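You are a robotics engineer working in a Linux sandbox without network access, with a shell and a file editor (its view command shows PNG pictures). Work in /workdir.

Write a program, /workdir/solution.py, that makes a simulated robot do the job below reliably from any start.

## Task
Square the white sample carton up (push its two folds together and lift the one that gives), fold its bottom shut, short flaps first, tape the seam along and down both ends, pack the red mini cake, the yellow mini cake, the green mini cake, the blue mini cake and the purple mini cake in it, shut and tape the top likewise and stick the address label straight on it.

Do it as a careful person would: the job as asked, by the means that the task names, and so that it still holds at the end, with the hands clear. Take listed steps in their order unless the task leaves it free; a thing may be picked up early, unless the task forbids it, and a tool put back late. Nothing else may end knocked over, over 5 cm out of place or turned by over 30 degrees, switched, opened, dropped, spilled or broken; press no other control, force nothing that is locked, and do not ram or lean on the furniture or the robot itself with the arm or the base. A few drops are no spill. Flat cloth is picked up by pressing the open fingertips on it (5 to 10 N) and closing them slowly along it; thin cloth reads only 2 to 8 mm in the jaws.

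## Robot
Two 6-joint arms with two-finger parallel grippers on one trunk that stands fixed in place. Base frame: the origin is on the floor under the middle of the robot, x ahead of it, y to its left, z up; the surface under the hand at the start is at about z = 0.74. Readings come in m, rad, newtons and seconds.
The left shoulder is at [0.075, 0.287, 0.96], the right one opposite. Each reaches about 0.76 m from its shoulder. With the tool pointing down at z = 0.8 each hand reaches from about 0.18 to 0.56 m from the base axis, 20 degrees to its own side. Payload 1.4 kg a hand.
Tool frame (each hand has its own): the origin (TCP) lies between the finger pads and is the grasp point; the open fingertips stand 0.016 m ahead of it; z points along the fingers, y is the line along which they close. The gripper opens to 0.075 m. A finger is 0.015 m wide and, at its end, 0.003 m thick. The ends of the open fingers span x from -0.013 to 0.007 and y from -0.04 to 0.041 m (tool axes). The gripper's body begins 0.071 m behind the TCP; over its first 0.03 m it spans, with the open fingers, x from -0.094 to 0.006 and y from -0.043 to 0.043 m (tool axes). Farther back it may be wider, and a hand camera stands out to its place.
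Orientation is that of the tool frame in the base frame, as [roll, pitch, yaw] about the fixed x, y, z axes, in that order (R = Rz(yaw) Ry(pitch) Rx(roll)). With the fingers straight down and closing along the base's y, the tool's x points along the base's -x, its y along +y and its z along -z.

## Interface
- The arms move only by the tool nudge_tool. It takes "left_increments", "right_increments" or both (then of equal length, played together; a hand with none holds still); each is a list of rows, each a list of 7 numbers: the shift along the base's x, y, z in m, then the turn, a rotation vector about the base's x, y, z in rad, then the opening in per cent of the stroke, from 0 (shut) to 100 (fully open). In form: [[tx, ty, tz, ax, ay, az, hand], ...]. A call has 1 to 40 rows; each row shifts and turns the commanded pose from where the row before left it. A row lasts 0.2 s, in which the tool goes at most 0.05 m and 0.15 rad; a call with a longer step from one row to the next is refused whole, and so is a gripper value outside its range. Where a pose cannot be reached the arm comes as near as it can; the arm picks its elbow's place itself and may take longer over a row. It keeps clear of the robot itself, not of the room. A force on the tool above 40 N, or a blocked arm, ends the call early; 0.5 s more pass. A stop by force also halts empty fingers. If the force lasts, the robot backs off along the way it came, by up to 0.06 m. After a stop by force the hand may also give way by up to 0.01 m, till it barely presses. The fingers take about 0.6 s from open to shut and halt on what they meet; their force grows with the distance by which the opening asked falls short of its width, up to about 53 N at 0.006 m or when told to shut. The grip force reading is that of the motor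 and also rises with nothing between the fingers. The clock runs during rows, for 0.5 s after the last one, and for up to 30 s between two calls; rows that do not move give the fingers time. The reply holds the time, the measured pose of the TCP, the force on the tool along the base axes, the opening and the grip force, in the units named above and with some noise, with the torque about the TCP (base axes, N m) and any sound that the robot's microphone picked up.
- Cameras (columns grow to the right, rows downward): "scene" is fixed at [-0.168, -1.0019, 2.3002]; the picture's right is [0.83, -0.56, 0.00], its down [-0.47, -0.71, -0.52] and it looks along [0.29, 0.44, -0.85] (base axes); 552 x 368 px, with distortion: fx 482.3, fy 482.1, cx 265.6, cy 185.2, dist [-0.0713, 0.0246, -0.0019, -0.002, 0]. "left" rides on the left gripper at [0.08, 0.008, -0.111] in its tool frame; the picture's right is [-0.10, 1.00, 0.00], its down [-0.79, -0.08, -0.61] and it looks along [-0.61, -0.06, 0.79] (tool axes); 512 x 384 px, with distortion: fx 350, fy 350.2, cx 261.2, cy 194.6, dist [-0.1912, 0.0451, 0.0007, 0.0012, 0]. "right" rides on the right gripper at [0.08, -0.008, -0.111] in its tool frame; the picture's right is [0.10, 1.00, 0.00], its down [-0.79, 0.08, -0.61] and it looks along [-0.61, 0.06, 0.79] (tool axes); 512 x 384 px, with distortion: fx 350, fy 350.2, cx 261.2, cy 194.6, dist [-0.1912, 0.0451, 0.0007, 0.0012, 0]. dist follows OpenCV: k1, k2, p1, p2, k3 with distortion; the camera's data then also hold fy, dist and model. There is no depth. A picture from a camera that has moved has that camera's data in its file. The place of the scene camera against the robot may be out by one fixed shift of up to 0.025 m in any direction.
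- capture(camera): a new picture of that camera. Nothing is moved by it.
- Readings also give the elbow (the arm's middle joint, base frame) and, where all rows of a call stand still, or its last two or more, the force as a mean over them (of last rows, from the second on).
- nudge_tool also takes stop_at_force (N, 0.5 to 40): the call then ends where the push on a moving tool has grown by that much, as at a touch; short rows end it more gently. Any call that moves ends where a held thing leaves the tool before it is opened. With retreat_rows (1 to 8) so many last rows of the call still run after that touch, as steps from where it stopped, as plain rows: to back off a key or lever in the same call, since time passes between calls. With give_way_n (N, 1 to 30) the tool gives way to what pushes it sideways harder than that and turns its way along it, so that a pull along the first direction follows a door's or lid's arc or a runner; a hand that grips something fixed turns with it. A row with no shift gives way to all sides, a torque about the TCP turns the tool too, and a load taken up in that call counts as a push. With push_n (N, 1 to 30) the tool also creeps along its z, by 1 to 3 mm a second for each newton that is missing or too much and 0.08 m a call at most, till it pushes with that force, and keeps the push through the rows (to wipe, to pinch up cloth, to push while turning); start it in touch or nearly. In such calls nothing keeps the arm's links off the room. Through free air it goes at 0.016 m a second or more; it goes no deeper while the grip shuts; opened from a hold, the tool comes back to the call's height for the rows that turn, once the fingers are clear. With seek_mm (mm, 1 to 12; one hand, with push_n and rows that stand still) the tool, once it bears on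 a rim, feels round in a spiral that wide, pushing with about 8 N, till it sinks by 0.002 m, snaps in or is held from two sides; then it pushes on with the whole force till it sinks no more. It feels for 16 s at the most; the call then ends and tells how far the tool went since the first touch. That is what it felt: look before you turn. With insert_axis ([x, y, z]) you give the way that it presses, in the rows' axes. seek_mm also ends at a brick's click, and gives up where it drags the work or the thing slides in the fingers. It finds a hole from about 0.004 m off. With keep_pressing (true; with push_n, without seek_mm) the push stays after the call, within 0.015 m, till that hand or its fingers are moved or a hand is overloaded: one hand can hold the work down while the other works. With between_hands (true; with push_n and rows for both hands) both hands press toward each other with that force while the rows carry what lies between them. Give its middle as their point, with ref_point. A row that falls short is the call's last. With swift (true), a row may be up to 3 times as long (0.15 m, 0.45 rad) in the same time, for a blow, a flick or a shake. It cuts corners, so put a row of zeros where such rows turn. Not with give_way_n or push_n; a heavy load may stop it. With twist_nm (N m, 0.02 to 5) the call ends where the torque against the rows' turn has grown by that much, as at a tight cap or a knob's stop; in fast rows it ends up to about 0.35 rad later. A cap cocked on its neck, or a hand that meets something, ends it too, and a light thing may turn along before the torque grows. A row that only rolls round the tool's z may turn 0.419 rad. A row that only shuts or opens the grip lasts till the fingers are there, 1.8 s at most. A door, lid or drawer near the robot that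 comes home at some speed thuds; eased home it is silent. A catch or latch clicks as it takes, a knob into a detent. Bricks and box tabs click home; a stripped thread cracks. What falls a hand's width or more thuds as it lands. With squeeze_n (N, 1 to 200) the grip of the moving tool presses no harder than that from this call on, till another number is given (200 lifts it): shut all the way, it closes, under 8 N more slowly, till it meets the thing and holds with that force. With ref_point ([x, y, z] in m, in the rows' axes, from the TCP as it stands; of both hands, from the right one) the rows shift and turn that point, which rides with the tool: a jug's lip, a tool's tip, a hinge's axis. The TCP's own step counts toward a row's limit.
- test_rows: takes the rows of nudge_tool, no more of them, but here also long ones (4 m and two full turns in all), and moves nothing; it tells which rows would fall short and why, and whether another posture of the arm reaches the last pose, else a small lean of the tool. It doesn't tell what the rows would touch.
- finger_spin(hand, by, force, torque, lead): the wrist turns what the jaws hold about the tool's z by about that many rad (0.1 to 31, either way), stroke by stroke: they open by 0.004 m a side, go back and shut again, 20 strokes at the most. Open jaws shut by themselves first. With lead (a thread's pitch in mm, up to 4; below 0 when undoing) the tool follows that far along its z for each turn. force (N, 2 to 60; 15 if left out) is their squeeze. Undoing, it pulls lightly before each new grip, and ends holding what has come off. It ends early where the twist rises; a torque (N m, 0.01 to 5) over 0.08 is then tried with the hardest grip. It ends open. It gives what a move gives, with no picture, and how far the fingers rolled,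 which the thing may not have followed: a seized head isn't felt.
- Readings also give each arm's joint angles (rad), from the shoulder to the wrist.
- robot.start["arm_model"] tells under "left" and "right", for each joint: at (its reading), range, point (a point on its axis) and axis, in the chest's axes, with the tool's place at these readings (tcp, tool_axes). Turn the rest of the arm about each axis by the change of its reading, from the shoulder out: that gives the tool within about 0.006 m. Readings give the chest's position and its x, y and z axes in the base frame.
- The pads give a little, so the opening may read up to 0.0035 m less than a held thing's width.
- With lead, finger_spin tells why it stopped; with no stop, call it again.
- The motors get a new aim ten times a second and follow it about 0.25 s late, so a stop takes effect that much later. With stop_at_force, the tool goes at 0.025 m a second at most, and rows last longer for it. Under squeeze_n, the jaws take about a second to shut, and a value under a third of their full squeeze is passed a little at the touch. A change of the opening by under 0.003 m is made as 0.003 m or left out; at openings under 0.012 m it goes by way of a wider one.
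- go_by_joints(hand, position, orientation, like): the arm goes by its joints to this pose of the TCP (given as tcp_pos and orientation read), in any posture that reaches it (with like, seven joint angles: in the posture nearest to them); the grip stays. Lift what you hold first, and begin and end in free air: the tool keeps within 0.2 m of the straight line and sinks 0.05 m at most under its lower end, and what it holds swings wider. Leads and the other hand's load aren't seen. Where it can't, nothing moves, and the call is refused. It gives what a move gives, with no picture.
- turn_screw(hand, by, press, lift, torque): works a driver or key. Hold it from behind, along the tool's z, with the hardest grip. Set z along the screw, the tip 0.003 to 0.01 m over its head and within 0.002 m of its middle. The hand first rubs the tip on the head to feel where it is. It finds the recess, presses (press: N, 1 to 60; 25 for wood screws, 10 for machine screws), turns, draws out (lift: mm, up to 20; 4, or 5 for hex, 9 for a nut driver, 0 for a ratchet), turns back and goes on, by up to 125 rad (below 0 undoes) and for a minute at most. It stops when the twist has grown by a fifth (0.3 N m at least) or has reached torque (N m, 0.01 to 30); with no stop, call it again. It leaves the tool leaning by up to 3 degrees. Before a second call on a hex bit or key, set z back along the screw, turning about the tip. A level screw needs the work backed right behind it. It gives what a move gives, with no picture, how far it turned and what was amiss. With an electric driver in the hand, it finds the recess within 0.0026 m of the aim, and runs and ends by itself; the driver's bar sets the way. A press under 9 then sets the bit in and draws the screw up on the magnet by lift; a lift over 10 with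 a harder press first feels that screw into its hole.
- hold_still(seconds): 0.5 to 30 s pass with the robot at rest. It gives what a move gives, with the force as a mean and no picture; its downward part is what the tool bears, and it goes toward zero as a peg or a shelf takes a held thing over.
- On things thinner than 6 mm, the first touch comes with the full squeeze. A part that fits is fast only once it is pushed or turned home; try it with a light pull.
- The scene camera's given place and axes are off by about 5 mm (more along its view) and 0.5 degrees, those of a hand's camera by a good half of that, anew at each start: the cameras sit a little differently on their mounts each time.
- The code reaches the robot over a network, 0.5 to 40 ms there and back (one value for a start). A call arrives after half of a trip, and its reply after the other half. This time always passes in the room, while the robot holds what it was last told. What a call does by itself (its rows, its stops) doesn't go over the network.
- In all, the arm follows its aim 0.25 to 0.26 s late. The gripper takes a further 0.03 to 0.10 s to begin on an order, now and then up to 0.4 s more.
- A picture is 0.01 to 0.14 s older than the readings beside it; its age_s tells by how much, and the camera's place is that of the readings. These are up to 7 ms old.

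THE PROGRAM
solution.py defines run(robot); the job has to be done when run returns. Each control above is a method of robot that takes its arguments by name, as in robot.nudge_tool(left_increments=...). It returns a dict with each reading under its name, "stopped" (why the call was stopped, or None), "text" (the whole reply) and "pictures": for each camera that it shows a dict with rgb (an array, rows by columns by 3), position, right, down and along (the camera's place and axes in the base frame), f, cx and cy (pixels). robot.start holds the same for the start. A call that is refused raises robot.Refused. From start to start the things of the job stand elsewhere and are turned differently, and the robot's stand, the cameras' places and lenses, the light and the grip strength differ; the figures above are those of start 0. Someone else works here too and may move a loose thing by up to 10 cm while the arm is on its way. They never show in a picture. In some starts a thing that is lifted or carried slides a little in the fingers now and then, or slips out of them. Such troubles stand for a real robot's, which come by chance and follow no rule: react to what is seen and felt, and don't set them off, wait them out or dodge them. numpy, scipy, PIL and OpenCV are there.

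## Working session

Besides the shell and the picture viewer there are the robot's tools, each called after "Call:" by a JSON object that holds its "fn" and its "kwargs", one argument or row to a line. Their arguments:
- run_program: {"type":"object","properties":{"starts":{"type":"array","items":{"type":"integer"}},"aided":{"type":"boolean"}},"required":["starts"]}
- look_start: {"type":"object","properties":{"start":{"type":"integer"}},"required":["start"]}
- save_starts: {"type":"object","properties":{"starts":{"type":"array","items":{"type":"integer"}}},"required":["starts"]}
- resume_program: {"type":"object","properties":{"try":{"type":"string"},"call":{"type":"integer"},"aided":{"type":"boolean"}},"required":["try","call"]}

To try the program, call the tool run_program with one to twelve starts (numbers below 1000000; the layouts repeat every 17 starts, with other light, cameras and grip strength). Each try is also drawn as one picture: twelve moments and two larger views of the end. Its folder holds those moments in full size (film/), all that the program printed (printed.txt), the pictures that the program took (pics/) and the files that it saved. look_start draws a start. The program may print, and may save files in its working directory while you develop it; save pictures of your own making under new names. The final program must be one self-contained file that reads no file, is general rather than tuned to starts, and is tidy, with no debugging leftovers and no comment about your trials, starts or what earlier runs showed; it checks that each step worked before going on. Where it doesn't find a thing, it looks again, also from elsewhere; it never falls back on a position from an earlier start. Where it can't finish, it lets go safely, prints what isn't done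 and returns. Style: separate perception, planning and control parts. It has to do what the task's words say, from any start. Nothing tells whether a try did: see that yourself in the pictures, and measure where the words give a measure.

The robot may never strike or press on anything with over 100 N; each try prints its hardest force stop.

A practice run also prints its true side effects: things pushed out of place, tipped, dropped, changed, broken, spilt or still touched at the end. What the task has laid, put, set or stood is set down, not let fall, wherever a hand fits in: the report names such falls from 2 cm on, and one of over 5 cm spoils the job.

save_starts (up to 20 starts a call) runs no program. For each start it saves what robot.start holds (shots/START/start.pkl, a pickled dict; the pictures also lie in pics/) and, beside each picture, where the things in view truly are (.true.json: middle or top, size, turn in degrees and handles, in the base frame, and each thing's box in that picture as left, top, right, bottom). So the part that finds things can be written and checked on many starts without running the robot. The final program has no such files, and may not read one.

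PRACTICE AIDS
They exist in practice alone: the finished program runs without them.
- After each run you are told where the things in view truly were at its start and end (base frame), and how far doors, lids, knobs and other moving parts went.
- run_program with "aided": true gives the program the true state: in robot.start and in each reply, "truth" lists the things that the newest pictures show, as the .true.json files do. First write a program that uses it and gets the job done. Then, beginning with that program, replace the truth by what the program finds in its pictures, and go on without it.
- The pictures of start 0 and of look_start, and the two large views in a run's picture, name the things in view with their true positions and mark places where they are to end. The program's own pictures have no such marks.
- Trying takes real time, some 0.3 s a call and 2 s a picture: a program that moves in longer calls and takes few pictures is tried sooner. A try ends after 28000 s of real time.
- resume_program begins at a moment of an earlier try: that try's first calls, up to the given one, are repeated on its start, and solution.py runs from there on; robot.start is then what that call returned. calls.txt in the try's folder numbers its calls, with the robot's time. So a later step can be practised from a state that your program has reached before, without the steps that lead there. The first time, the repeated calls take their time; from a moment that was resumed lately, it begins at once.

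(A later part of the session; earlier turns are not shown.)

View /workdir/tmp/m.png

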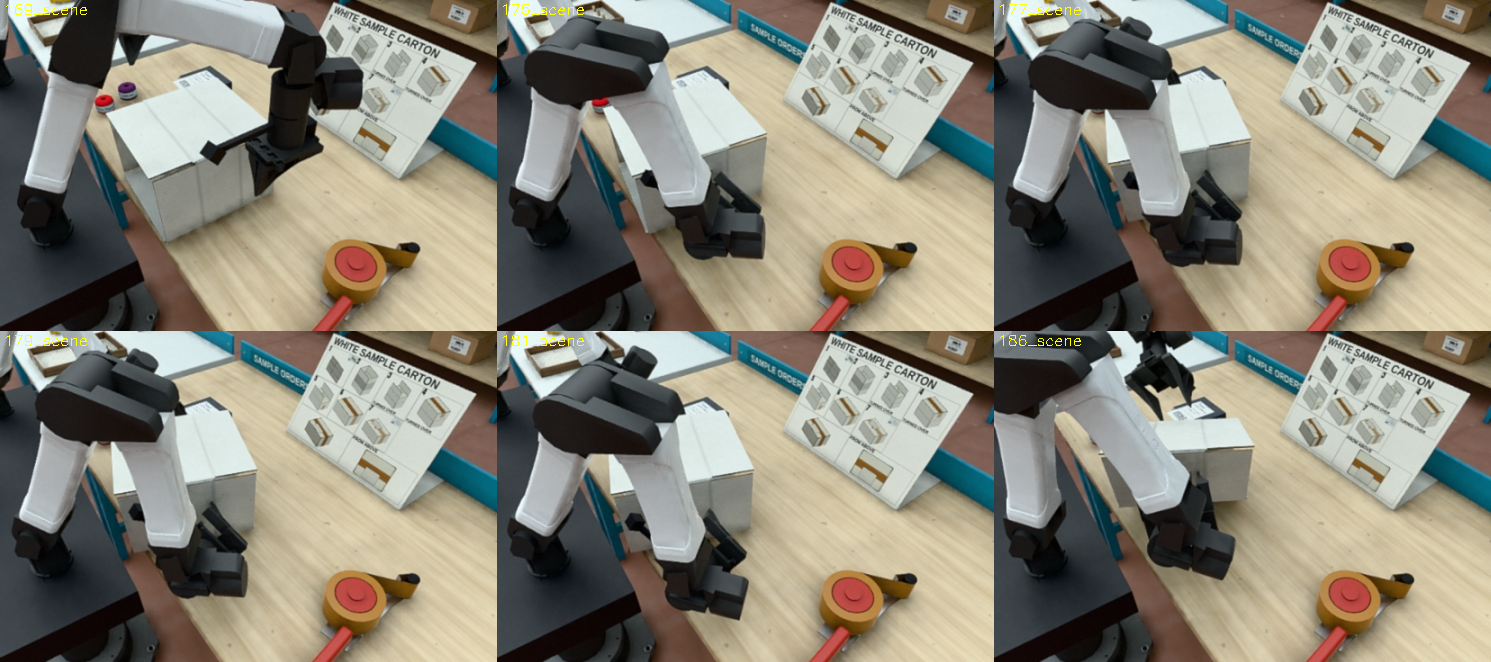

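```bash
cd /workdir; ls; ls dev; wc -l dev/*.py
```

```text
dev
pics
runs
shots
solution.py
start0
tmp
__pycache__
ba.py
cam0.py
control.py
ctl0.py
dry.py
exp10.py
exp11.py
exp12.py
exp13.py
exp3.py
exp4.py
exp5.py
exp6.py
exp7.py
exp8.py
exp9.py
fitk.py
geometry.py
gunlook.py
kin.py
lab.py
lab2.py
layouts.py
mba.py
mont.py
mosaic.py
mover.py
old
ovl.py
pick_survey.py
planning.py
rec.py
sfm.py
stiff.py
stiff2.py
survey.py
things.py
tumb0.py
tumb1.py
views.py
   62 dev/ba.py
   29 dev/cam0.py
  166 dev/control.py
   17 dev/ctl0.py
   34 dev/dry.py
   37 dev/exp10.py
   13 dev/exp11.py
   18 dev/exp12.py
   13 dev/exp13.py
   21 dev/exp3.py
   29 dev/exp4.py
   28 dev/exp5.py
   26 dev/exp6.py
   27 dev/exp7.py
   20 dev/exp8.py
   34 dev/exp9.py
   51 dev/fitk.py
  219 dev/geometry.py
   12 dev/gunlook.py
   70 dev/kin.py
   52 dev/lab.py
   46 dev/lab2.py
   28 dev/layouts.py
   82 dev/mba.py
   14 dev/mont.py
   20 dev/mosaic.py
   71 dev/mover.py
   18 dev/ovl.py
   59 dev/pick_survey.py
  128 dev/planning.py
   24 dev/rec.py
   47 dev/sfm.py
   22 dev/stiff.py
   15 dev/stiff2.py
   17 dev/survey.py
   39 dev/things.py
   25 dev/tumb0.py
   25 dev/tumb1.py
  212 dev/views.py
 1870 total
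```

```bash
cd /workdir/dev; cat geometry.py control.py
```

```text
import time

import cv2
import numpy as np
from scipy.optimize import least_squares
from scipy.sparse import coo_matrix
from scipy.sparse.csgraph import connected_components
from scipy.spatial.transform import Rotation

# =====================================================================================
# Geometry and arm kinematics
# =====================================================================================
PI = np.pi
DEG = PI / 180
EX, EY, EZ = np.eye(3)
TABLE_Z = 0.74
SIDE = {"left": 1, "right": -1}
OTHER = {"left": "right", "right": "left"}


class Failure(Exception):
    """A step did not work."""


def vec(*values):
    return np.array(values, float)


def norm(v):
    return float(np.linalg.norm(v))


def unit(v):
    return np.asarray(v, float) / norm(v)


def wrap(angle, period=2 * PI):
    return (angle + period / 2) % period - period / 2


def heading(angle):
    return vec(np.cos(angle), np.sin(angle), 0)


def azimuth(v):
    return float(np.arctan2(v[1], v[0]))


def rx(a):
    c, s = np.cos(a), np.sin(a)
    return np.array([[1, 0, 0], [0, c, -s], [0, s, c]])


def ry(a):
    c, s = np.cos(a), np.sin(a)
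    return np.array([[c, 0, s], [0, 1, 0], [-s, 0, c]])


def rz(a):
    c, s = np.cos(a), np.sin(a)
    return np.array([[c, -s, 0], [s, c, 0], [0, 0, 1]])


def expm(v):
    return cv2.Rodrigues(np.asarray(v, float))[0]


def logm(R):
    return Rotation.from_matrix(R).as_rotvec()


def cross(a, b):
    return vec(a[1] * b[2] - a[2] * b[1], a[2] * b[0] - a[0] * b[2], a[0] * b[1] - a[1] * b[0])


def pose(p=(0, 0, 0), R=None):
    T = np.eye(4)
    T[:3, 3] = p
    if R is not None:
        T[:3, :3] = R
    return T


def inv(T):
    return pose(-T[:3, :3].T @ T[:3, 3], T[:3, :3].T)


def tf(T, points):
    return np.asarray(points, float) @ T[:3, :3].T + T[:3, 3]


def shifted(T, shift):
    return pose(T[:3, 3] + shift, T[:3, :3])


def turned(T, R, about):
    """T turned by R about a fixed point."""
    return pose(about, R) @ pose(-np.asarray(about, float)) @ T


def frame(z, x=None, y=None):
    """Axes with the given z, and with x or y as near as can be to the one given."""
    z = unit(z)
    if x is None:
        x = cross(y, z)
    x = unit(np.asarray(x, float) - z * np.dot(x, z))
    return np.column_stack([x, cross(z, x), z])


def placed(R, point, at):
    """The pose with axes R that brings its own `point` to `at`."""
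    return pose(np.asarray(at, float) - R @ np.asarray(point, float), R)


def difference(A, B):
    """Shift and rotation vector that lead from pose A to pose B."""
    return np.r_[B[:3, 3] - A[:3, 3], logm(B[:3, :3] @ A[:3, :3].T)]


def moved(T, d):
    return pose(T[:3, 3] + d[:3], expm(d[3:]) @ T[:3, :3])


JOINT_LOW = vec(-2.583, -1.535, 0.035, -1.535, 0.035, -2.059)
JOINT_HIGH = vec(3.019, 2.059, 3.054, 1.535, 3.106, 2.059)
ELBOW_STRAIGHT = np.arctan2(0.06, 0.245)
TOOL_AXES = np.array([[0, 0, 1.0], [0, 1, 0], [-1, 0, 0]])
WRIST_TO_TCP = vec(0.044, 0, 0.1663)
FINGERS_DOWN = np.diag([-1.0, 1, -1])


def arm_base(hand):
    return vec(0.06, 0.3 * SIDE[hand], 0.96)


def chain(hand, q):
    """Tool pose, joint places and joint axes of the nominal arm."""
    s = -SIDE[hand]
    R = rz(s * q[0])
    base = arm_base(hand)
    shoulder, pitch_axis = base + R[:, 0] * 0.02, R[:, 1]
    R = R @ ry(q[1])
    elbow = shoulder + R[:, 2] * 0.264
    R = R @ ry(q[2] - PI / 2)
    knuckle = elbow + R @ vec(0.245, 0, 0.06)
    R = R @ ry(q[3])
    wrist, yaw_axis = knuckle + R[:, 0] * 0.074, -s * R[:, 2]
    R = R @ rz(-s * (q[4] - PI / 2)) @ rx(s * q[5]) @ TOOL_AXES
    return (pose(wrist + R @ WRIST_TO_TCP, R), np.array([base, shoulder, elbow, knuckle, wrist, wrist]),
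            np.array([s * EZ, pitch_axis, pitch_axis, pitch_axis, yaw_axis, s * R[:, 2]]))


def forward(hand, q):
    return chain(hand, q)[0]


def inverse(hand, T):
    """Joint angles (elbow up) for one tool pose or an array of them; beyond reach the elbow's angle turns negative."""
    s, R = -SIDE[hand], T[..., :3, :3]
    w = T[..., :3, 3] - R @ WRIST_TO_TCP - arm_base(hand)
    swing = np.arctan2(w[..., 1], w[..., 0])
    c, n = np.cos(swing)[..., None], np.sin(swing)[..., None]
    ahead, across, up = c * R[..., 0, :] + n * R[..., 1, :], c * R[..., 1, :] - n * R[..., 0, :], R[..., 2, :]
    yaw = np.arcsin(np.clip(across[..., 2], -1, 1))
    pitch = wrap(np.arctan2(-up[..., 2], ahead[..., 2]) - PI / 2) + PI / 2
    roll = np.arctan2(across[..., 0], across[..., 1])
    r, h = np.hypot(w[..., 0], w[..., 1]) - 0.02 - 0.074 * np.cos(pitch), w[..., 2] + 0.074 * np.sin(pitch)
    upper, fore = 0.264, np.hypot(0.245, 0.06)
    cosine = (r * r + h * h - upper ** 2 - fore ** 2) / (2 * upper * fore)
    bend = np.arccos(np.clip(cosine, -1, 1))
    shoulder = np.arctan2(r, h) - np.arctan2(fore * np.sin(bend), upper + fore * np.cos(bend))
    elbow = bend + ELBOW_STRAIGHT
    return np.stack([s * swing, shoulder, np.where(cosine > 1, 0.9 - cosine, elbow), pitch - shoulder - elbow + PI / 2,
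                     PI / 2 - s * yaw, s * roll], -1)


def joint_margin(q):
    """How far (rad) postures are from the joints' ends and from the stretched elbow."""
    return np.minimum(np.minimum(q - JOINT_LOW, JOINT_HIGH - q).min(-1), 0.6 * (q[..., 2] - ELBOW_STRAIGHT - 0.2))


class ArmModel:
    """How the true arm differs from its readings: joint zeros, base, camera mount and sag."""
    SPREAD = np.r_[vec(0.4, 0.7, 0.7, 2.5, 2, 2) * DEG, [0.012] * 3, vec(1, 1.5, 0.7) * DEG, [0.003] * 3, [0.3 * DEG] * 3]
    FLEX = vec(0, 0.05, 0.02, 0.5, 0.8, 0.5) * DEG
    PLAY = vec(0, 0, 0, 0.13, 0.07, 0) * DEG

    def __init__(self, hand, errors=None):
        self.hand = hand
        self.errors = np.zeros(18) if errors is None else errors
        self.zeros = self.errors[:6]
        self.base = shifted(turned(np.eye(4), expm(self.errors[9:12]), arm_base(hand)), self.errors[6:9])
        self.mount = pose(self.errors[12:15], expm(self.errors[15:]))
        self.load = (0.0, vec(0, 0, 0))

    def sag(self, q):
        T, places, axes = chain(self.hand, q)
        centres = np.array([(places[1] + places[2]) / 2, (places[2] + places[3]) / 2, (places[3] + places[4]) / 2,
                            tf(T, (-0.044, 0, -0.17)), tf(T, (-0.035, 0, -0.11)), tf(T, self.load[1])])
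        weights = 9.81 * vec(1.3, 0.9, 0.4, 0.35, 0.65, self.load[0])
        torque = np.zeros(6)
        for j in range(1, 6):
            lever = weights[j - 1:] @ (centres[j - 1:] - places[j])
            torque[j] = lever[0] * axes[j, 1] - lever[1] * axes[j, 0]
        return self.FLEX * torque + self.PLAY * np.tanh(torque / 0.03)

    def true_pose(self, q, sag=None):
        return self.base @ forward(self.hand, q + self.zeros + (self.sag(q) if sag is None else sag))

    def joints_for(self, T):
        """The joint readings at which the tool truly is at T."""
        q = self.rough_joints(T)
        return q - self.sag(q)

    def rough_joints(self, poses):
        return inverse(self.hand, inv(self.base) @ poses) - self.zeros

    def margin(self, poses):
        return joint_margin(self.rough_joints(poses))
from views import *


# =====================================================================================
# Control: moving the arms
# =====================================================================================
STROKE = 0.075
TIP = vec(0, 0, 0.016)
STIFFNESS = vec(80, 80, 80, 10, 10, 10)


class Step:
    """A true pose of the tool, the force that it is to exert there at one of its points, and its opening."""

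    def __init__(self, T, force=(0, 0, 0), at=TIP, opening=None, torque=(0, 0, 0)):
        self.T, self.opening = T, opening
        self.wrench = np.r_[force, cross(T[:3, :3] @ at, force) + torque]

    def toward(self, other, part):
        step = Step(moved(self.T, difference(self.T, other.T) * part), opening=self.opening + (other.opening - self.opening) * part)
        step.wrench = self.wrench + (other.wrench - self.wrench) * part
        return step


def jacobian(hand, q):
    T, places, axes = chain(hand, q)
    return np.c_[np.cross(axes, T[:3, 3] - places), axes].T


class Arms:
    """Both arms, moved in true coordinates through their calibrated models."""

    def __init__(self, robot):
        self.robot = robot
        self.reading = robot.start
        self.model = {hand: ArmModel(hand) for hand in SIDE}
        self.aim, self.goal = {}, {}
        for hand in SIDE:
            self.stay(hand, STROKE)

    def stay(self, hand, opening=None):
        """Take the place where the hand has got to as its aim."""
        self.aim[hand] = self.read_pose(hand)
        self.goal[hand] = Step(self.where(hand), opening=self.goal[hand].opening if opening is None else opening)

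    def adopt(self, models):
        self.model = models
        for hand in SIDE:
            self.goal[hand].T = models[hand].true_pose(inverse(hand, self.aim[hand]))

    def joints(self, hand):
        return np.delete(np.array(self.reading[hand + "_joint angles"], float), 2)

    def read_pose(self, hand):
        return pose(self.reading[hand + "_tcp_pos"], Rotation.from_euler("xyz", self.reading[hand + "_orientation"]).as_matrix())

    def where(self, hand):
        """The true pose of the tool."""
        return self.model[hand].true_pose(self.joints(hand))

    def aimed(self, hand):
        return self.goal[hand].T

    def width(self, hand):
        return self.reading[hand + "_grip_width"]

    def force(self, hand):
        return np.array(self.reading[hand + "_contact_force"], float)

    def pushing(self, hand, at=TIP):
        """The force that the tool exerts at one of its points, judged by how far the joints have given way."""
        q = self.joints(hand)
        J, T, (mass, centre) = jacobian(hand, q), forward(hand, q), self.model[hand].load
        torques = STIFFNESS * (inverse(hand, self.aim[hand]) - q) - J.T @ Step(T, 9.81 * mass * EZ, centre).wrench
        J = J[:3] + np.cross(J[3:].T, T[:3, :3] @ at).T
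        friction = vec(0.5, 0.8, 0.8, 0.2, 0.12, 0.12)
        return np.linalg.lstsq(J.T / friction[:, None], torques / friction, rcond=None)[0]

    def look(self, camera):
        picture = self.robot.capture(camera=camera)["pictures"][camera]
        return View(picture, camera, self.joints(camera), self.model[camera]) if camera in SIDE else View(picture)

    def command_for(self, hand, step):
        q = self.model[hand].joints_for(step.T)
        if min((q - JOINT_LOW).min(), (JOINT_HIGH - q).min()) < -0.01:
            raise Failure("a pose is beyond the reach of the %s arm" % hand)
        mass, centre = self.model[hand].load
        q = q + jacobian(hand, q).T @ (step.wrench + Step(step.T, 9.81 * mass * EZ, centre).wrench) / STIFFNESS
        return forward(hand, np.clip(q, JOINT_LOW + 0.002, JOINT_HIGH - 0.002))

    def play(self, steps, **options):
        """Send equally long lists of steps, one per hand. Returns why the motion was cut short, or None."""
        commands = {hand: [self.command_for(hand, step) for step in steps[hand]] for hand in steps}
        for first in range(0, max(map(len, steps.values())), 40):
            arguments = dict(options)
            for hand in steps:
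                rows = arguments[hand + "_increments"] = []
                for T, step in zip(commands[hand][first:first + 40], steps[hand][first:]):
                    rows.append(difference(self.aim[hand], T).tolist() + [100 * min(1, max(0, step.opening / STROKE))])
                    self.aim[hand], self.goal[hand] = T, step
            self.reading = self.robot.nudge_tool(**arguments)
            reason = self.reading["stopped"] or ("out of reach" if "out of reach" in self.reading["text"] else None)
            if reason:
                for hand in steps:
                    self.stay(hand)
                return reason
        return None

    def follow(self, paths, speed=0.12, turn=0.5, rest=0, **options):
        """Lead each hand through its poses or steps, all hands in step, at up to speed (m/s) and turn (rad/s)."""
        count = max(map(len, paths.values()))
        paths = {hand: [self.goal[hand]] + [s if isinstance(s, Step) else Step(s) for s in list(path) + [path[-1]] * (count - len(path))]
                 for hand, path in paths.items()}
        seconds = np.full(count, 1e-6)
        for hand, path in paths.items():
            for k, (a, b) in enumerate(zip(path, path[1:])):
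                b.opening = a.opening if b.opening is None else b.opening
                d, sent = difference(a.T, b.T), difference(self.command_for(hand, a), self.command_for(hand, b))
                seconds[k] = max(seconds[k], norm(d[:3]) / speed, norm(d[3:]) / turn, norm(sent[:3]) / 0.21, norm(sent[3:]) / 0.64,
                                 norm(b.wrench[:3] - a.wrench[:3]) / 15, abs(b.opening - a.opening) / 0.125)
        clock = np.r_[0, np.cumsum(seconds)]
        rows = int(np.ceil(clock[-1] / 0.2))
        places = np.interp(np.r_[np.arange(1, rows + 1) / rows, [1] * rest] * clock[-1], clock, np.arange(count + 1))
        return self.play({hand: [path[k].toward(path[k + 1], place - k) for place in places for k in [min(int(place), count - 1)]]
                          for hand, path in paths.items()}, **options)

    def go(self, hand, *path, **options):
        return self.follow({hand: path}, **options)

    def swing(self, routes, opening=None, speed=0.21, turn=0.64):
        """Move by the joints through lists of postures, both hands at once."""
        paths = {}
        for hand, postures in routes.items():
            postures = [self.model[hand].joints_for(self.aimed(hand))] + list(postures)
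            knots = np.r_[0, np.cumsum([np.abs(b - a).max() + 1e-9 for a, b in zip(postures, postures[1:])])]
            along = np.array([np.interp(np.linspace(0, knots[-1], 41)[1:], knots, joint) for joint in np.transpose(postures)]).T
            start, end = self.goal[hand].opening, (opening or {}).get(hand, self.goal[hand].opening)
            paths[hand] = [Step(self.model[hand].true_pose(q), opening=start + (end - start) * (k + 1) / 40) for k, q in enumerate(along)]
        return self.follow(paths, speed, turn)

    def jump(self, hand, q):
        """A quick move of an empty hand through free air."""
        T = forward(hand, q)
        self.reading = self.robot.go_by_joints(hand=hand, position=T[:3, 3].tolist(), like=np.insert(q, 2, 0).tolist(),
                                               orientation=Rotation.from_matrix(T[:3, :3]).as_euler("xyz").tolist())
        self.aim[hand], self.goal[hand] = T, Step(self.model[hand].true_pose(q), opening=self.goal[hand].opening)
        if self.reading["stopped"]:
            self.stay(hand)
        return self.reading["stopped"]

    def grip(self, hand, opening, rows=3, **options):
        step = self.goal[hand].toward(self.goal[hand], 0)
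        step.opening = opening
        return self.play({hand: [step] * rows}, **options)

    def rest(self, seconds=0.5):
        self.reading = self.robot.hold_still(seconds=seconds)

    def settle(self, targets, tolerance=0.0015, tries=3):
        """Make up for the joints' friction till the tools truly stand at their targets."""
        for _ in range(tries):
            errors = {hand: difference(self.where(hand), T) for hand, T in targets.items()}
            off = {hand: d for hand, d in errors.items() if norm(d[:3]) > tolerance or norm(d[3:]) > 10 * tolerance}
            if not off:
                break
            self.follow({hand: [moved(self.aimed(hand), 0.8 * d)] for hand, d in off.items()})
```

```bash
cd /workdir/dev; cat planning.py things.py mover.py lab.py lab2.py dry.py
```

```text
from survey import *


# =====================================================================================
# Planning: clearances and paths
# =====================================================================================
def balls(a, b, radius, count):
    """A row of spheres (x, y, z, radius) from a to b."""
    return np.c_[np.linspace(a, b, count), np.full(count, radius)]


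def hand_balls(hand, opening):
    """Spheres that cover the gripper and its camera in the tool frame; the first four are the fingers' ends."""
    half = opening / 2
    fingers = [(x, side * (half + y), z, r) for x, y, z, r in (
        (-0.002, 0, 0.011, 0.005), (-0.004, 0, -0.004, 0.009), (-0.009, 0.001, -0.024, 0.014), (-0.008, 0.007, -0.052, 0.015),
        (-0.035, 0.007, -0.052, 0.015), (-0.06, 0.007, -0.066, 0.013)) for side in (-1, 1)]
    body = [(x, y, -0.088, 0.02) for x in (-0.012, -0.044, -0.076) for y in (-0.027, 0, 0.027)]
    camera = vec(0.08, 0.008 * SIDE[hand], -0.115)
    return np.vstack([fingers, body, balls((-0.044, 0, -0.125), (-0.044, 0, -0.18), 0.038, 3),
                      balls((0, 0, -0.112), camera, 0.008, 5)[:-1], np.r_[camera, 0.018]])


def turns(axis, angles):
    """Rotations about a coordinate axis by many angles."""
    i, j = (axis + 1) % 3, (axis + 2) % 3
    R = np.zeros((len(angles), 3, 3))
    R[:, axis, axis] = 1
    R[:, i, i] = R[:, j, j] = np.cos(angles)
    R[:, j, i] = np.sin(angles)
    R[:, i, j] = -R[:, j, i]
    return R


def arm_balls(model, postures, in_hand):
    """Centres (posture, sphere, xyz) and radii of the spheres of a hand and of its arm."""
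    s, q = -SIDE[model.hand], np.atleast_2d(postures) + model.zeros
    R = turns(2, s * q[:, 0])
    shoulder = arm_base(model.hand) + 0.02 * R[:, :, 0]
    R = R @ turns(1, q[:, 1])
    elbow = shoulder + 0.264 * R[:, :, 2]
    R = R @ turns(1, q[:, 2] - PI / 2)
    heel, knuckle = elbow + 0.06 * R[:, :, 2] + 0.06 * R[:, :, 0], elbow + R @ vec(0.245, 0, 0.06)
    R = R @ turns(1, q[:, 3])
    wrist = knuckle + 0.074 * R[:, :, 0]
    motor = wrist + 0.066 * R[:, :, 2]
    R = R @ turns(2, -s * (q[:, 4] - PI / 2)) @ turns(0, s * q[:, 5]) @ TOOL_AXES
    tool = wrist[:, None] + (in_hand[:, :3] + WRIST_TO_TCP) @ R.transpose(0, 2, 1)
    links = ([motor, (motor + knuckle) / 2] + list(np.linspace(knuckle, heel, 5)) + list(np.linspace(elbow, shoulder, 5)[:3]))
    radii = [0.04, 0.036] + [0.042] * 5 + [0.048] * 3
    return tf(model.base, np.concatenate([tool, np.stack(links, 1)], 1)), np.r_[in_hand[:, 3], radii]


class Block:
    """A box-shaped obstacle, given by its range along each axis of a frame."""

    def __init__(self, T, x, y, z):
        self.T, self.half = T @ pose(np.mean([x, y, z], 1)), np.abs(np.diff([x, y, z]).ravel()) / 2

    def distance(self, points):
        outside = np.abs((points - self.T[:3, 3]) @ self.T[:3, :3]) - self.half
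        return np.sqrt((np.maximum(outside, 0) ** 2).sum(-1)) + np.minimum(outside.max(-1), 0)


TABLE = Block(np.eye(4), (-2, 2), (-2, 2), (0, TABLE_Z))
TRUNK = [Block(np.eye(4), (-0.3, 0.155), (-0.47, 0.47), (0.7, 0.89)), Block(np.eye(4), (-0.1, 0.06), (-0.06, 0.06), (0.9, 2))]


def gaps(centres, radii, blocks):
    """For each posture, the least distance between its spheres and the blocks."""
    return np.min([(block.distance(centres) - radii).min(-1) for block in blocks], 0)


def gaps_between(a, b):
    """For each posture, the least distance between two sets of spheres."""
    (A, ra), (B, rb) = a, b
    square = (A ** 2).sum(-1)[:, :, None] + (B ** 2).sum(-1)[:, None] - 2 * A @ B.transpose(0, 2, 1)
    return (np.sqrt(np.maximum(square, 0)) - ra[:, None] - rb).min((1, 2))


class Room:
    """Judges the postures of one arm among the obstacles and beside the other arm."""

    def __init__(self, model, in_hand, blocks, other=None):
        self.model, self.in_hand, self.blocks, self.other = model, in_hand, blocks, other

    def clearance(self, postures):
        own = arm_balls(self.model, postures, self.in_hand)
        gap = gaps(*own, self.blocks)
        return gap if self.other is None else np.minimum(gap, gaps_between(own, self.other))

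    def route(self, start, goal, wanted=0.025, tries=600):
        """Postures that lead from start to goal by straight joint moves, or None."""
        ends, spare = np.array([start, goal]), self.clearance([start, goal]) - 0.003

        def free(a, b):
            q = np.linspace(a, b, int(np.abs(b - a).max() / 0.04) + 2)
            needed = np.minimum(wanted, (spare + 0.04 * np.abs(q[:, None] - ends).max(-1)).min(1))
            return bool((self.clearance(q) >= needed).all())

        if free(start, goal):
            return [goal]
        random = np.random.default_rng(0)
        trees = [[start]], [[goal]]
        for k in range(tries):
            centre = start + (goal - start) * random.random() + vec(0, -0.25, -0.1, 0, 0, 0)
            target = np.clip(centre + random.normal(0, min(0.8, 0.2 + k / 200), 6), JOINT_LOW + 0.08, JOINT_HIGH - 0.08)
            target[2] = max(target[2], 0.7)
            reached = []
            for tree in trees:
                path = min(tree, key=lambda path: norm(path[-1] - target))
                for part in (1, 0.4):
                    q = path[-1] + (target - path[-1]) * part
                    if free(path[-1], q):
                        tree.append(path + [q])
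                        reached += [tree[-1]] * (part == 1)
                        break
            if len(reached) == 2:
                path = reached[0] + reached[1][-2::-1]
                for _ in range(3):
                    path = [q for a, b in zip(path, path[1:]) for q in (a, (a + b) / 2)] + [goal]
                    short, k = [start], 0
                    while k < len(path) - 1:
                        k = next(j for j in range(len(path) - 1, k, -1) if j == k + 1 or free(path[k], path[j]))
                        short.append(path[k])
                    path = short
                return path[1:]
        return None
from planning import *

LENGTH, WIDTH, HEIGHT, FLAP, CARD = 0.24, 0.17, 0.101, 0.085, 0.0035
SHORT_HEIGHT = HEIGHT - 2 * CARD


class Carton:
    """The squared carton. Its frame lies in its middle, x along the seam and z through one of the open ends."""

    def __init__(self, T, flaps=None):
        self.T = T
        self.flaps = dict(flaps or {(end, axis, side): 0.0 for end in (1, -1) for axis in (0, 1) for side in (1, -1)})

    def at(self, x, y, z):
        return tf(self.T, (x, y, z))

    def hinge(self, end, axis, side):
        """Frame on a flap's crease: x outward, z along the wall toward the flap."""
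        outward, along = side * np.eye(3)[axis], end * EZ
        reach, height = ((LENGTH, SHORT_HEIGHT), (WIDTH, HEIGHT))[axis]
        return self.T @ pose(outward * reach / 2 + along * height / 2, frame(along, x=outward))

    def flap(self, key, angle=None):
        """The crease's frame, turned inward with its flap."""
        return self.hinge(*key) @ pose(R=ry(-(self.flaps[key] if angle is None else angle)))

    def blocks(self, without=()):
        blocks = []
        for key in self.flaps:
            half = (WIDTH, LENGTH)[key[1]] / 2
            if key[0] == 1:
                blocks.append(Block(self.hinge(*key), (0, CARD), (-half, half), (-HEIGHT, 0)))
            if key not in without:
                blocks.append(Block(self.flap(key), (0, CARD), (-half, half), (0, FLAP)))
        return blocks


def upright_block(centre, half, top, yaw=0.0):
    return Block(pose((centre[0], centre[1], TABLE_Z), rz(yaw)), (-half[0], half[0]), (-half[1], half[1]), (0, top))
from things import *
import itertools


class Mover(Arms):
    """Arms that find their own way among the known things."""

    def __init__(self, robot):
        super().__init__(robot)
        self.things = {"fixed": TRUNK + [TABLE]}
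        self.held = {hand: np.zeros((0, 4)) for hand in SIDE}

    def blocks(self, without=()):
        return [block for name, thing in self.things.items() if name not in without
                for block in (thing.blocks() if hasattr(thing, "blocks") else thing)]

    def shape(self, hand, opening=None):
        return np.vstack([hand_balls(hand, self.goal[hand].opening if opening is None else opening), self.held[hand]])

    def posture(self, hand):
        return self.model[hand].joints_for(self.aimed(hand))

    def room(self, hand, opening=None, without=(), alone=False):
        other = OTHER[hand]
        return Room(self.model[hand], self.shape(hand, opening), self.blocks(without),
                    None if alone else arm_balls(self.model[other], self.posture(other), self.shape(other)))

    def travel(self, hand, target, opening=None, **options):
        """Move to a posture or pose, round whatever is in the way."""
        q = self.model[hand].joints_for(target) if np.ndim(target) == 2 else target
        if joint_margin(q) < -0.1:
            raise Failure("a pose is beyond the reach of the %s arm" % hand)
        route = self.room(hand, max(self.goal[hand].opening, opening or 0)).route(self.posture(hand), q)
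        if route is None:
            raise Failure("the %s arm has no free way" % hand)
        return self.swing({hand: route}, None if opening is None else {hand: opening}, **options)

    def merits(self, hand, poses, opening=None, without=(), touched=(), alone=True):
        """How roomy each pose is: the least of joint margin (rad) and clearance (dm).
        The fingers' ends count for nothing, and the hand may come close to the touched blocks."""
        poses = np.asarray(poses)
        postures = self.model[hand].rough_joints(poses.reshape(-1, 4, 4))
        merits = joint_margin(postures)
        reached = merits > -0.05
        if reached.any():
            room = self.room(hand, opening, without, alone)
            room.in_hand = room.in_hand[6:]
            room_merits = 10 * room.clearance(postures[reached])
            if touched:
                room_merits = np.minimum(room_merits, 0.05 + 20 * gaps(*arm_balls(room.model, postures[reached], room.in_hand), touched))
            merits[reached] = np.minimum(merits[reached], room_merits)
        return merits.reshape(poses.shape[:-2])


def roomiest(merits, step=1):
    """Merits by (waypoint, manner, setting): one manner, and a setting at each waypoint that changes by little.
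    Returns the manner, the settings and their least merit."""
    cost = np.exp(-np.clip(merits, -0.5, 0.5) / 0.06)
    settings = np.arange(merits.shape[2])
    change = np.abs(settings[:, None] - settings)
    change = np.where(change > step, 1e9, 0.003 * change ** 2)
    total, came_from = cost[0], []
    for row in cost[1:]:
        options = total[:, None, :] + change
        came_from.append(options.argmin(2))
        total = options.min(2) + row
    manner, setting = np.unravel_index(total.argmin(), total.shape)
    chosen = [setting]
    for back in came_from[::-1]:
        chosen.insert(0, back[manner, chosen[0]])
    return manner, chosen, float(merits[np.arange(len(chosen)), manner, chosen].min())
"""dev harness: recording, truth, checkpoints"""
import pickle, json, os, sys, traceback
from survey import *
from rec import Rec, rundir, load
np.set_printoptions(precision=3,suppress=True,linewidth=200)
LOG=[None]
def log(*a):
    if LOG[0] is None: LOG[0]=open('log.txt','w')
    print(*a,file=LOG[0],flush=True)
class Lab(Rec):
    def __init__(s,robot):
        s.truth={}; s.cakes=[]; super().__init__(robot)
    def dump(s,name,kw,r):
        super().dump(name,kw,r)
        for l in r.get('text','').split('\n'):
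            if not l.startswith(('left_','right_','time','chest','taken')) and 'joints allow' not in l: log('TEXT',s.n,l)
        ck=[t for t in r.get('truth',[]) if t['name']=='mini cake']
        if ck: s.cakes=ck
        s.now={t['name'].replace('white sample ','').replace('carton ',''):t for t in r.get('truth',[])}
        s.truth.update(s.now)
    def angles(s):
        return ' '.join('%s=%.1f'%(''.join(w[0] if w!='back' else 'k' for w in k.split()),t['now']) for k,t in sorted(s.now.items()) if 'now' in t and (t['now']!=0 or 'wall' in k))
    def state(s):
        c=s.now.get('carton',{})
        return '[%d] %s %s yaw %s tilt %s'%(s.n,s.angles(),c.get('centre'),c.get('yaw'),c.get('tilt'))
def save(name,arms,**extra):
    r=arms.robot
    pickle.dump(dict(n=r.n,model=arms.model,aim=arms.aim,goal=arms.goal,truth=r.truth,cakes=r.cakes,reading={k:v for k,v in arms.reading.items() if k!='pictures'},extra=extra),open('ck_%s.pkl'%name,'wb'))
    print('ck',name,r.n); log('ck',name,r.n)
def restore(robot,run,name):
    r=Lab(robot)
    if name=='survey':
        a=Arms(r); v,sc,m=pickle.load(open(rundir(run)+'/survey.pkl','rb')); a.aim={h:forward(h,PARK[h]) for h in SIDE}; a.adopt(m); r.n=51
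        for _,_,_,x in load(run)[:53]:
            r.truth.update({t['name'].replace('white sample ','').replace('carton ',''):t for t in x.get('truth',[])})
        return r,a,{}
    d=pickle.load(open(rundir(run)+'/ck_%s.pkl'%name,'rb'))
    class Stub: start=d['reading']
    a=Arms(Stub); a.robot=r; a.model,a.aim,a.goal=d['model'],d['aim'],d['goal']; r.n=d['n']; r.truth={**d['truth'],**r.truth}; r.cakes=d['cakes']
    return r,a,d['extra']
def tip(T): return tf(T,TIP)
def camera_pose(arms,hand,eye,target,up):
    """tool pose that puts the camera at eye looking at target"""
    s=SIDE[hand]; C=pose((.08,.008*s,-.111),frame(vec(-.61,-.06*s,.79),x=vec(-.1*s,1,0)))
    return pose(eye,frame(np.asarray(target)-eye,y=up))@inv(C)
def aim_camera(arms,hand,eye,target):
    c=[camera_pose(arms,hand,np.asarray(eye,float),np.asarray(target,float),expm(unit(np.asarray(target)-eye)*a)@vec(.3,.2,1)) for a in np.arange(0,6.28,.2)]
    T=max(c,key=arms.model[hand].margin); return T,arms.model[hand].margin(T)
def shot(arms,hand,eye,target,views):
    T,m=aim_camera(arms,hand,eye,target)
    if m<.02: log('no view',eye,m); return
    arms.jump(hand,arms.model[hand].joints_for(T)); arms.rest(); views.append(arms.look(hand)); pickle.dump(views,open('views.pkl','wb'))
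from lab import *
from mover import *
def mover(robot,run,name):
    r,a,extra=restore(robot,run,name)
    a.__class__=Mover; a.things=extra.get('things') or {"fixed": TRUNK + [TABLE]}; a.held=extra.get('held') or {hand: np.zeros((0, 4)) for hand in SIDE}
    if 'things' not in extra:
        import layouts
        _,cakes=layouts.truth(int(run.split('_')[1]))
        for k,c in enumerate(cakes): a.things['cake%d'%k]=[upright_block(c['centre'],(.025,.025),.04)]
        x=r.truth['label feeder']; a.things['feeder']=[upright_block(x['centre'],(.06,.085),.078,x['yaw']*DEG)]
        x=r.truth['red tape gun']; a.things['gun']=[upright_block(x['centre'],(.155,.063),.06,x['yaw']*DEG)]
    return r,a,extra
def keep(name,arms,**extra): save(name,arms,things=arms.things,held=arms.held,**extra)
def true_carton(r):
    """frame with z toward the top end; flaps' angles"""
    n=r.now; P=[];Q=[]
    loc={'left':-EX,'right':EX,'front':EY,'back':-EY}
    for k,t in n.items():
        w=k.split()
        if k=='carton': P.append(EY*(.085+.00175)); Q.append(t['centre'])
        elif w[-1]=='flap':
            ax=w[0] in('front','back'); P.append(loc[w[0]]*(.085 if ax else .12)+EZ*(1 if w[1]=='top' else -1)*(.0505 if ax else .047)); Q.append(t['pivot'])
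        elif w[-1]=='wall': P.append(loc[w[0]]*((.085 if w[0]=='back' else .12)+.00175)); Q.append(t['centre'])
    P,Q=np.array(P),np.array(Q); R=Rotation.align_vectors(Q-Q.mean(0),P-P.mean(0))[0].as_matrix()
    c=Carton(pose(Q.mean(0)-R@P.mean(0),R))
    for k,t in r.truth.items():
        w=k.split()
        if w[-1]=='flap': c.flaps[(1 if w[1]=='top' else -1,int(w[0] in('front','back')),int(loc[w[0]].sum()))]=t['now']*DEG
    return c
def upended(c,up=EZ):
    """same carton with z up and x to the right"""
    sz=1 if c.T[:3,2]@up>0 else -1; sx=1 if c.T[1,0]<0 else -1; s=(sx,sx*sz,sz)
    return Carton(c.T@pose(R=np.diag(s).astype(float)),{(e*sz,a,d*s[a]):v for (e,a,d),v in c.flaps.items()})
def cstate(r):
    c=true_carton(r); return '[%d] %s c=%s yaw %.0f z=%s'%(r.n,r.angles(),c.T[:3,3],azimuth(c.T[:3,0])/DEG,c.T[:3,2].round(2))
def why(arms,hand,poses,opening=None,without=(),touching=None):
    m=arms.model[hand]; qs=[m.joints_for(T) for T in poses]
    Q=np.array(qs); M=np.minimum(Q-JOINT_LOW,JOINT_HIGH-Q); M[:,2]=np.minimum(M[:,2],.6*(Q[:,2]-ELBOW_STRAIGHT-.2))
    k,j=np.unravel_index(M.argmin(),M.shape); out='J%d@%d %.2f(q=%.2f)'%(j+1,k,M.min(),Q[k,j])
    C,R=arm_balls(m,Q,arms.shape(hand,opening)[6:]); worst=[]
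    for name,t in arms.things.items():
        if name in without: continue
        D=np.min([b.distance(C)-R for b in (t.blocks() if hasattr(t,'blocks') else t)],0); k,j=np.unravel_index(D.argmin(),D.shape); worst.append((D.min(),name,k,j+6))
    if touching:
        D=np.array([np.min([b.distance(C[k])-R for b in bl],0) for k,bl in enumerate(touching)]); k,j=np.unravel_index(D.argmin(),D.shape); worst.append((D.min(),'touch',k,j+6))
    return out+' '+' '.join('%s@%d ball%d %.0fmm'%(n,k,j,1000*d) for d,n,k,j in sorted(worst)[:2])
"""dry run of a dev program against an ideal robot: finds unreachable poses before a real run"""
import sys, importlib, os, pickle
from lab import *
def first(run):
    al=load(run); return al[1][0]-1
class Dry:
    class Refused(Exception): pass
    def __init__(s,run,call):
        al=load(run); rec=al[:1]+al[1:][:call-first(run)]
        s.r={k:v for x in rec for k,v in x[3].items()}; s.pics={}
        for x in load('6_3')[:53]+rec: s.pics.update(x[3].get('pictures',{}))
        s.r['pictures']=s.pics; s.start=s.r; s.t=0
        s.T={h:forward(h,np.delete(s.r[h+'_joint angles'],2)) for h in SIDE}
    def reply(s):
        r=dict(s.r); r['stopped']=None; r['text']=''
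        for h in SIDE:
            q=inverse(h,s.T[h])
            if q is not None:
                r[h+'_joint angles']=np.insert(q,2,0); r[h+'_tcp_pos']=s.T[h][:3,3]; r[h+'_orientation']=Rotation.from_matrix(s.T[h][:3,:3]).as_euler('xyz')
        return r
    def nudge_tool(s,**k):
        n=0
        for h in SIDE:
            for row in k.get(h+'_increments',[]):
                assert norm(row[:3])<=.05 and norm(row[3:6])<=.15, row
                s.T[h]=moved(s.T[h],np.array(row[:6]))
            n=max(n,len(k.get(h+'_increments',[])))
        s.t+=n*.2+.5; return s.reply()
    def go_by_joints(s,hand,position,orientation,like=None):
        s.T[hand]=pose(position,Rotation.from_euler('xyz',orientation).as_matrix()); s.t+=2; return s.reply()
    def hold_still(s,seconds): s.t+=seconds; return s.reply()
    def capture(s,camera): return s.reply()
os.makedirs('/workdir/tmp/dry',exist_ok=True); os.chdir('/workdir/tmp/dry')
d=Dry(sys.argv[2],int(sys.argv[3])); importlib.import_module(sys.argv[1]).run(d); print('dry ok, %.0f s'%d.t)
```

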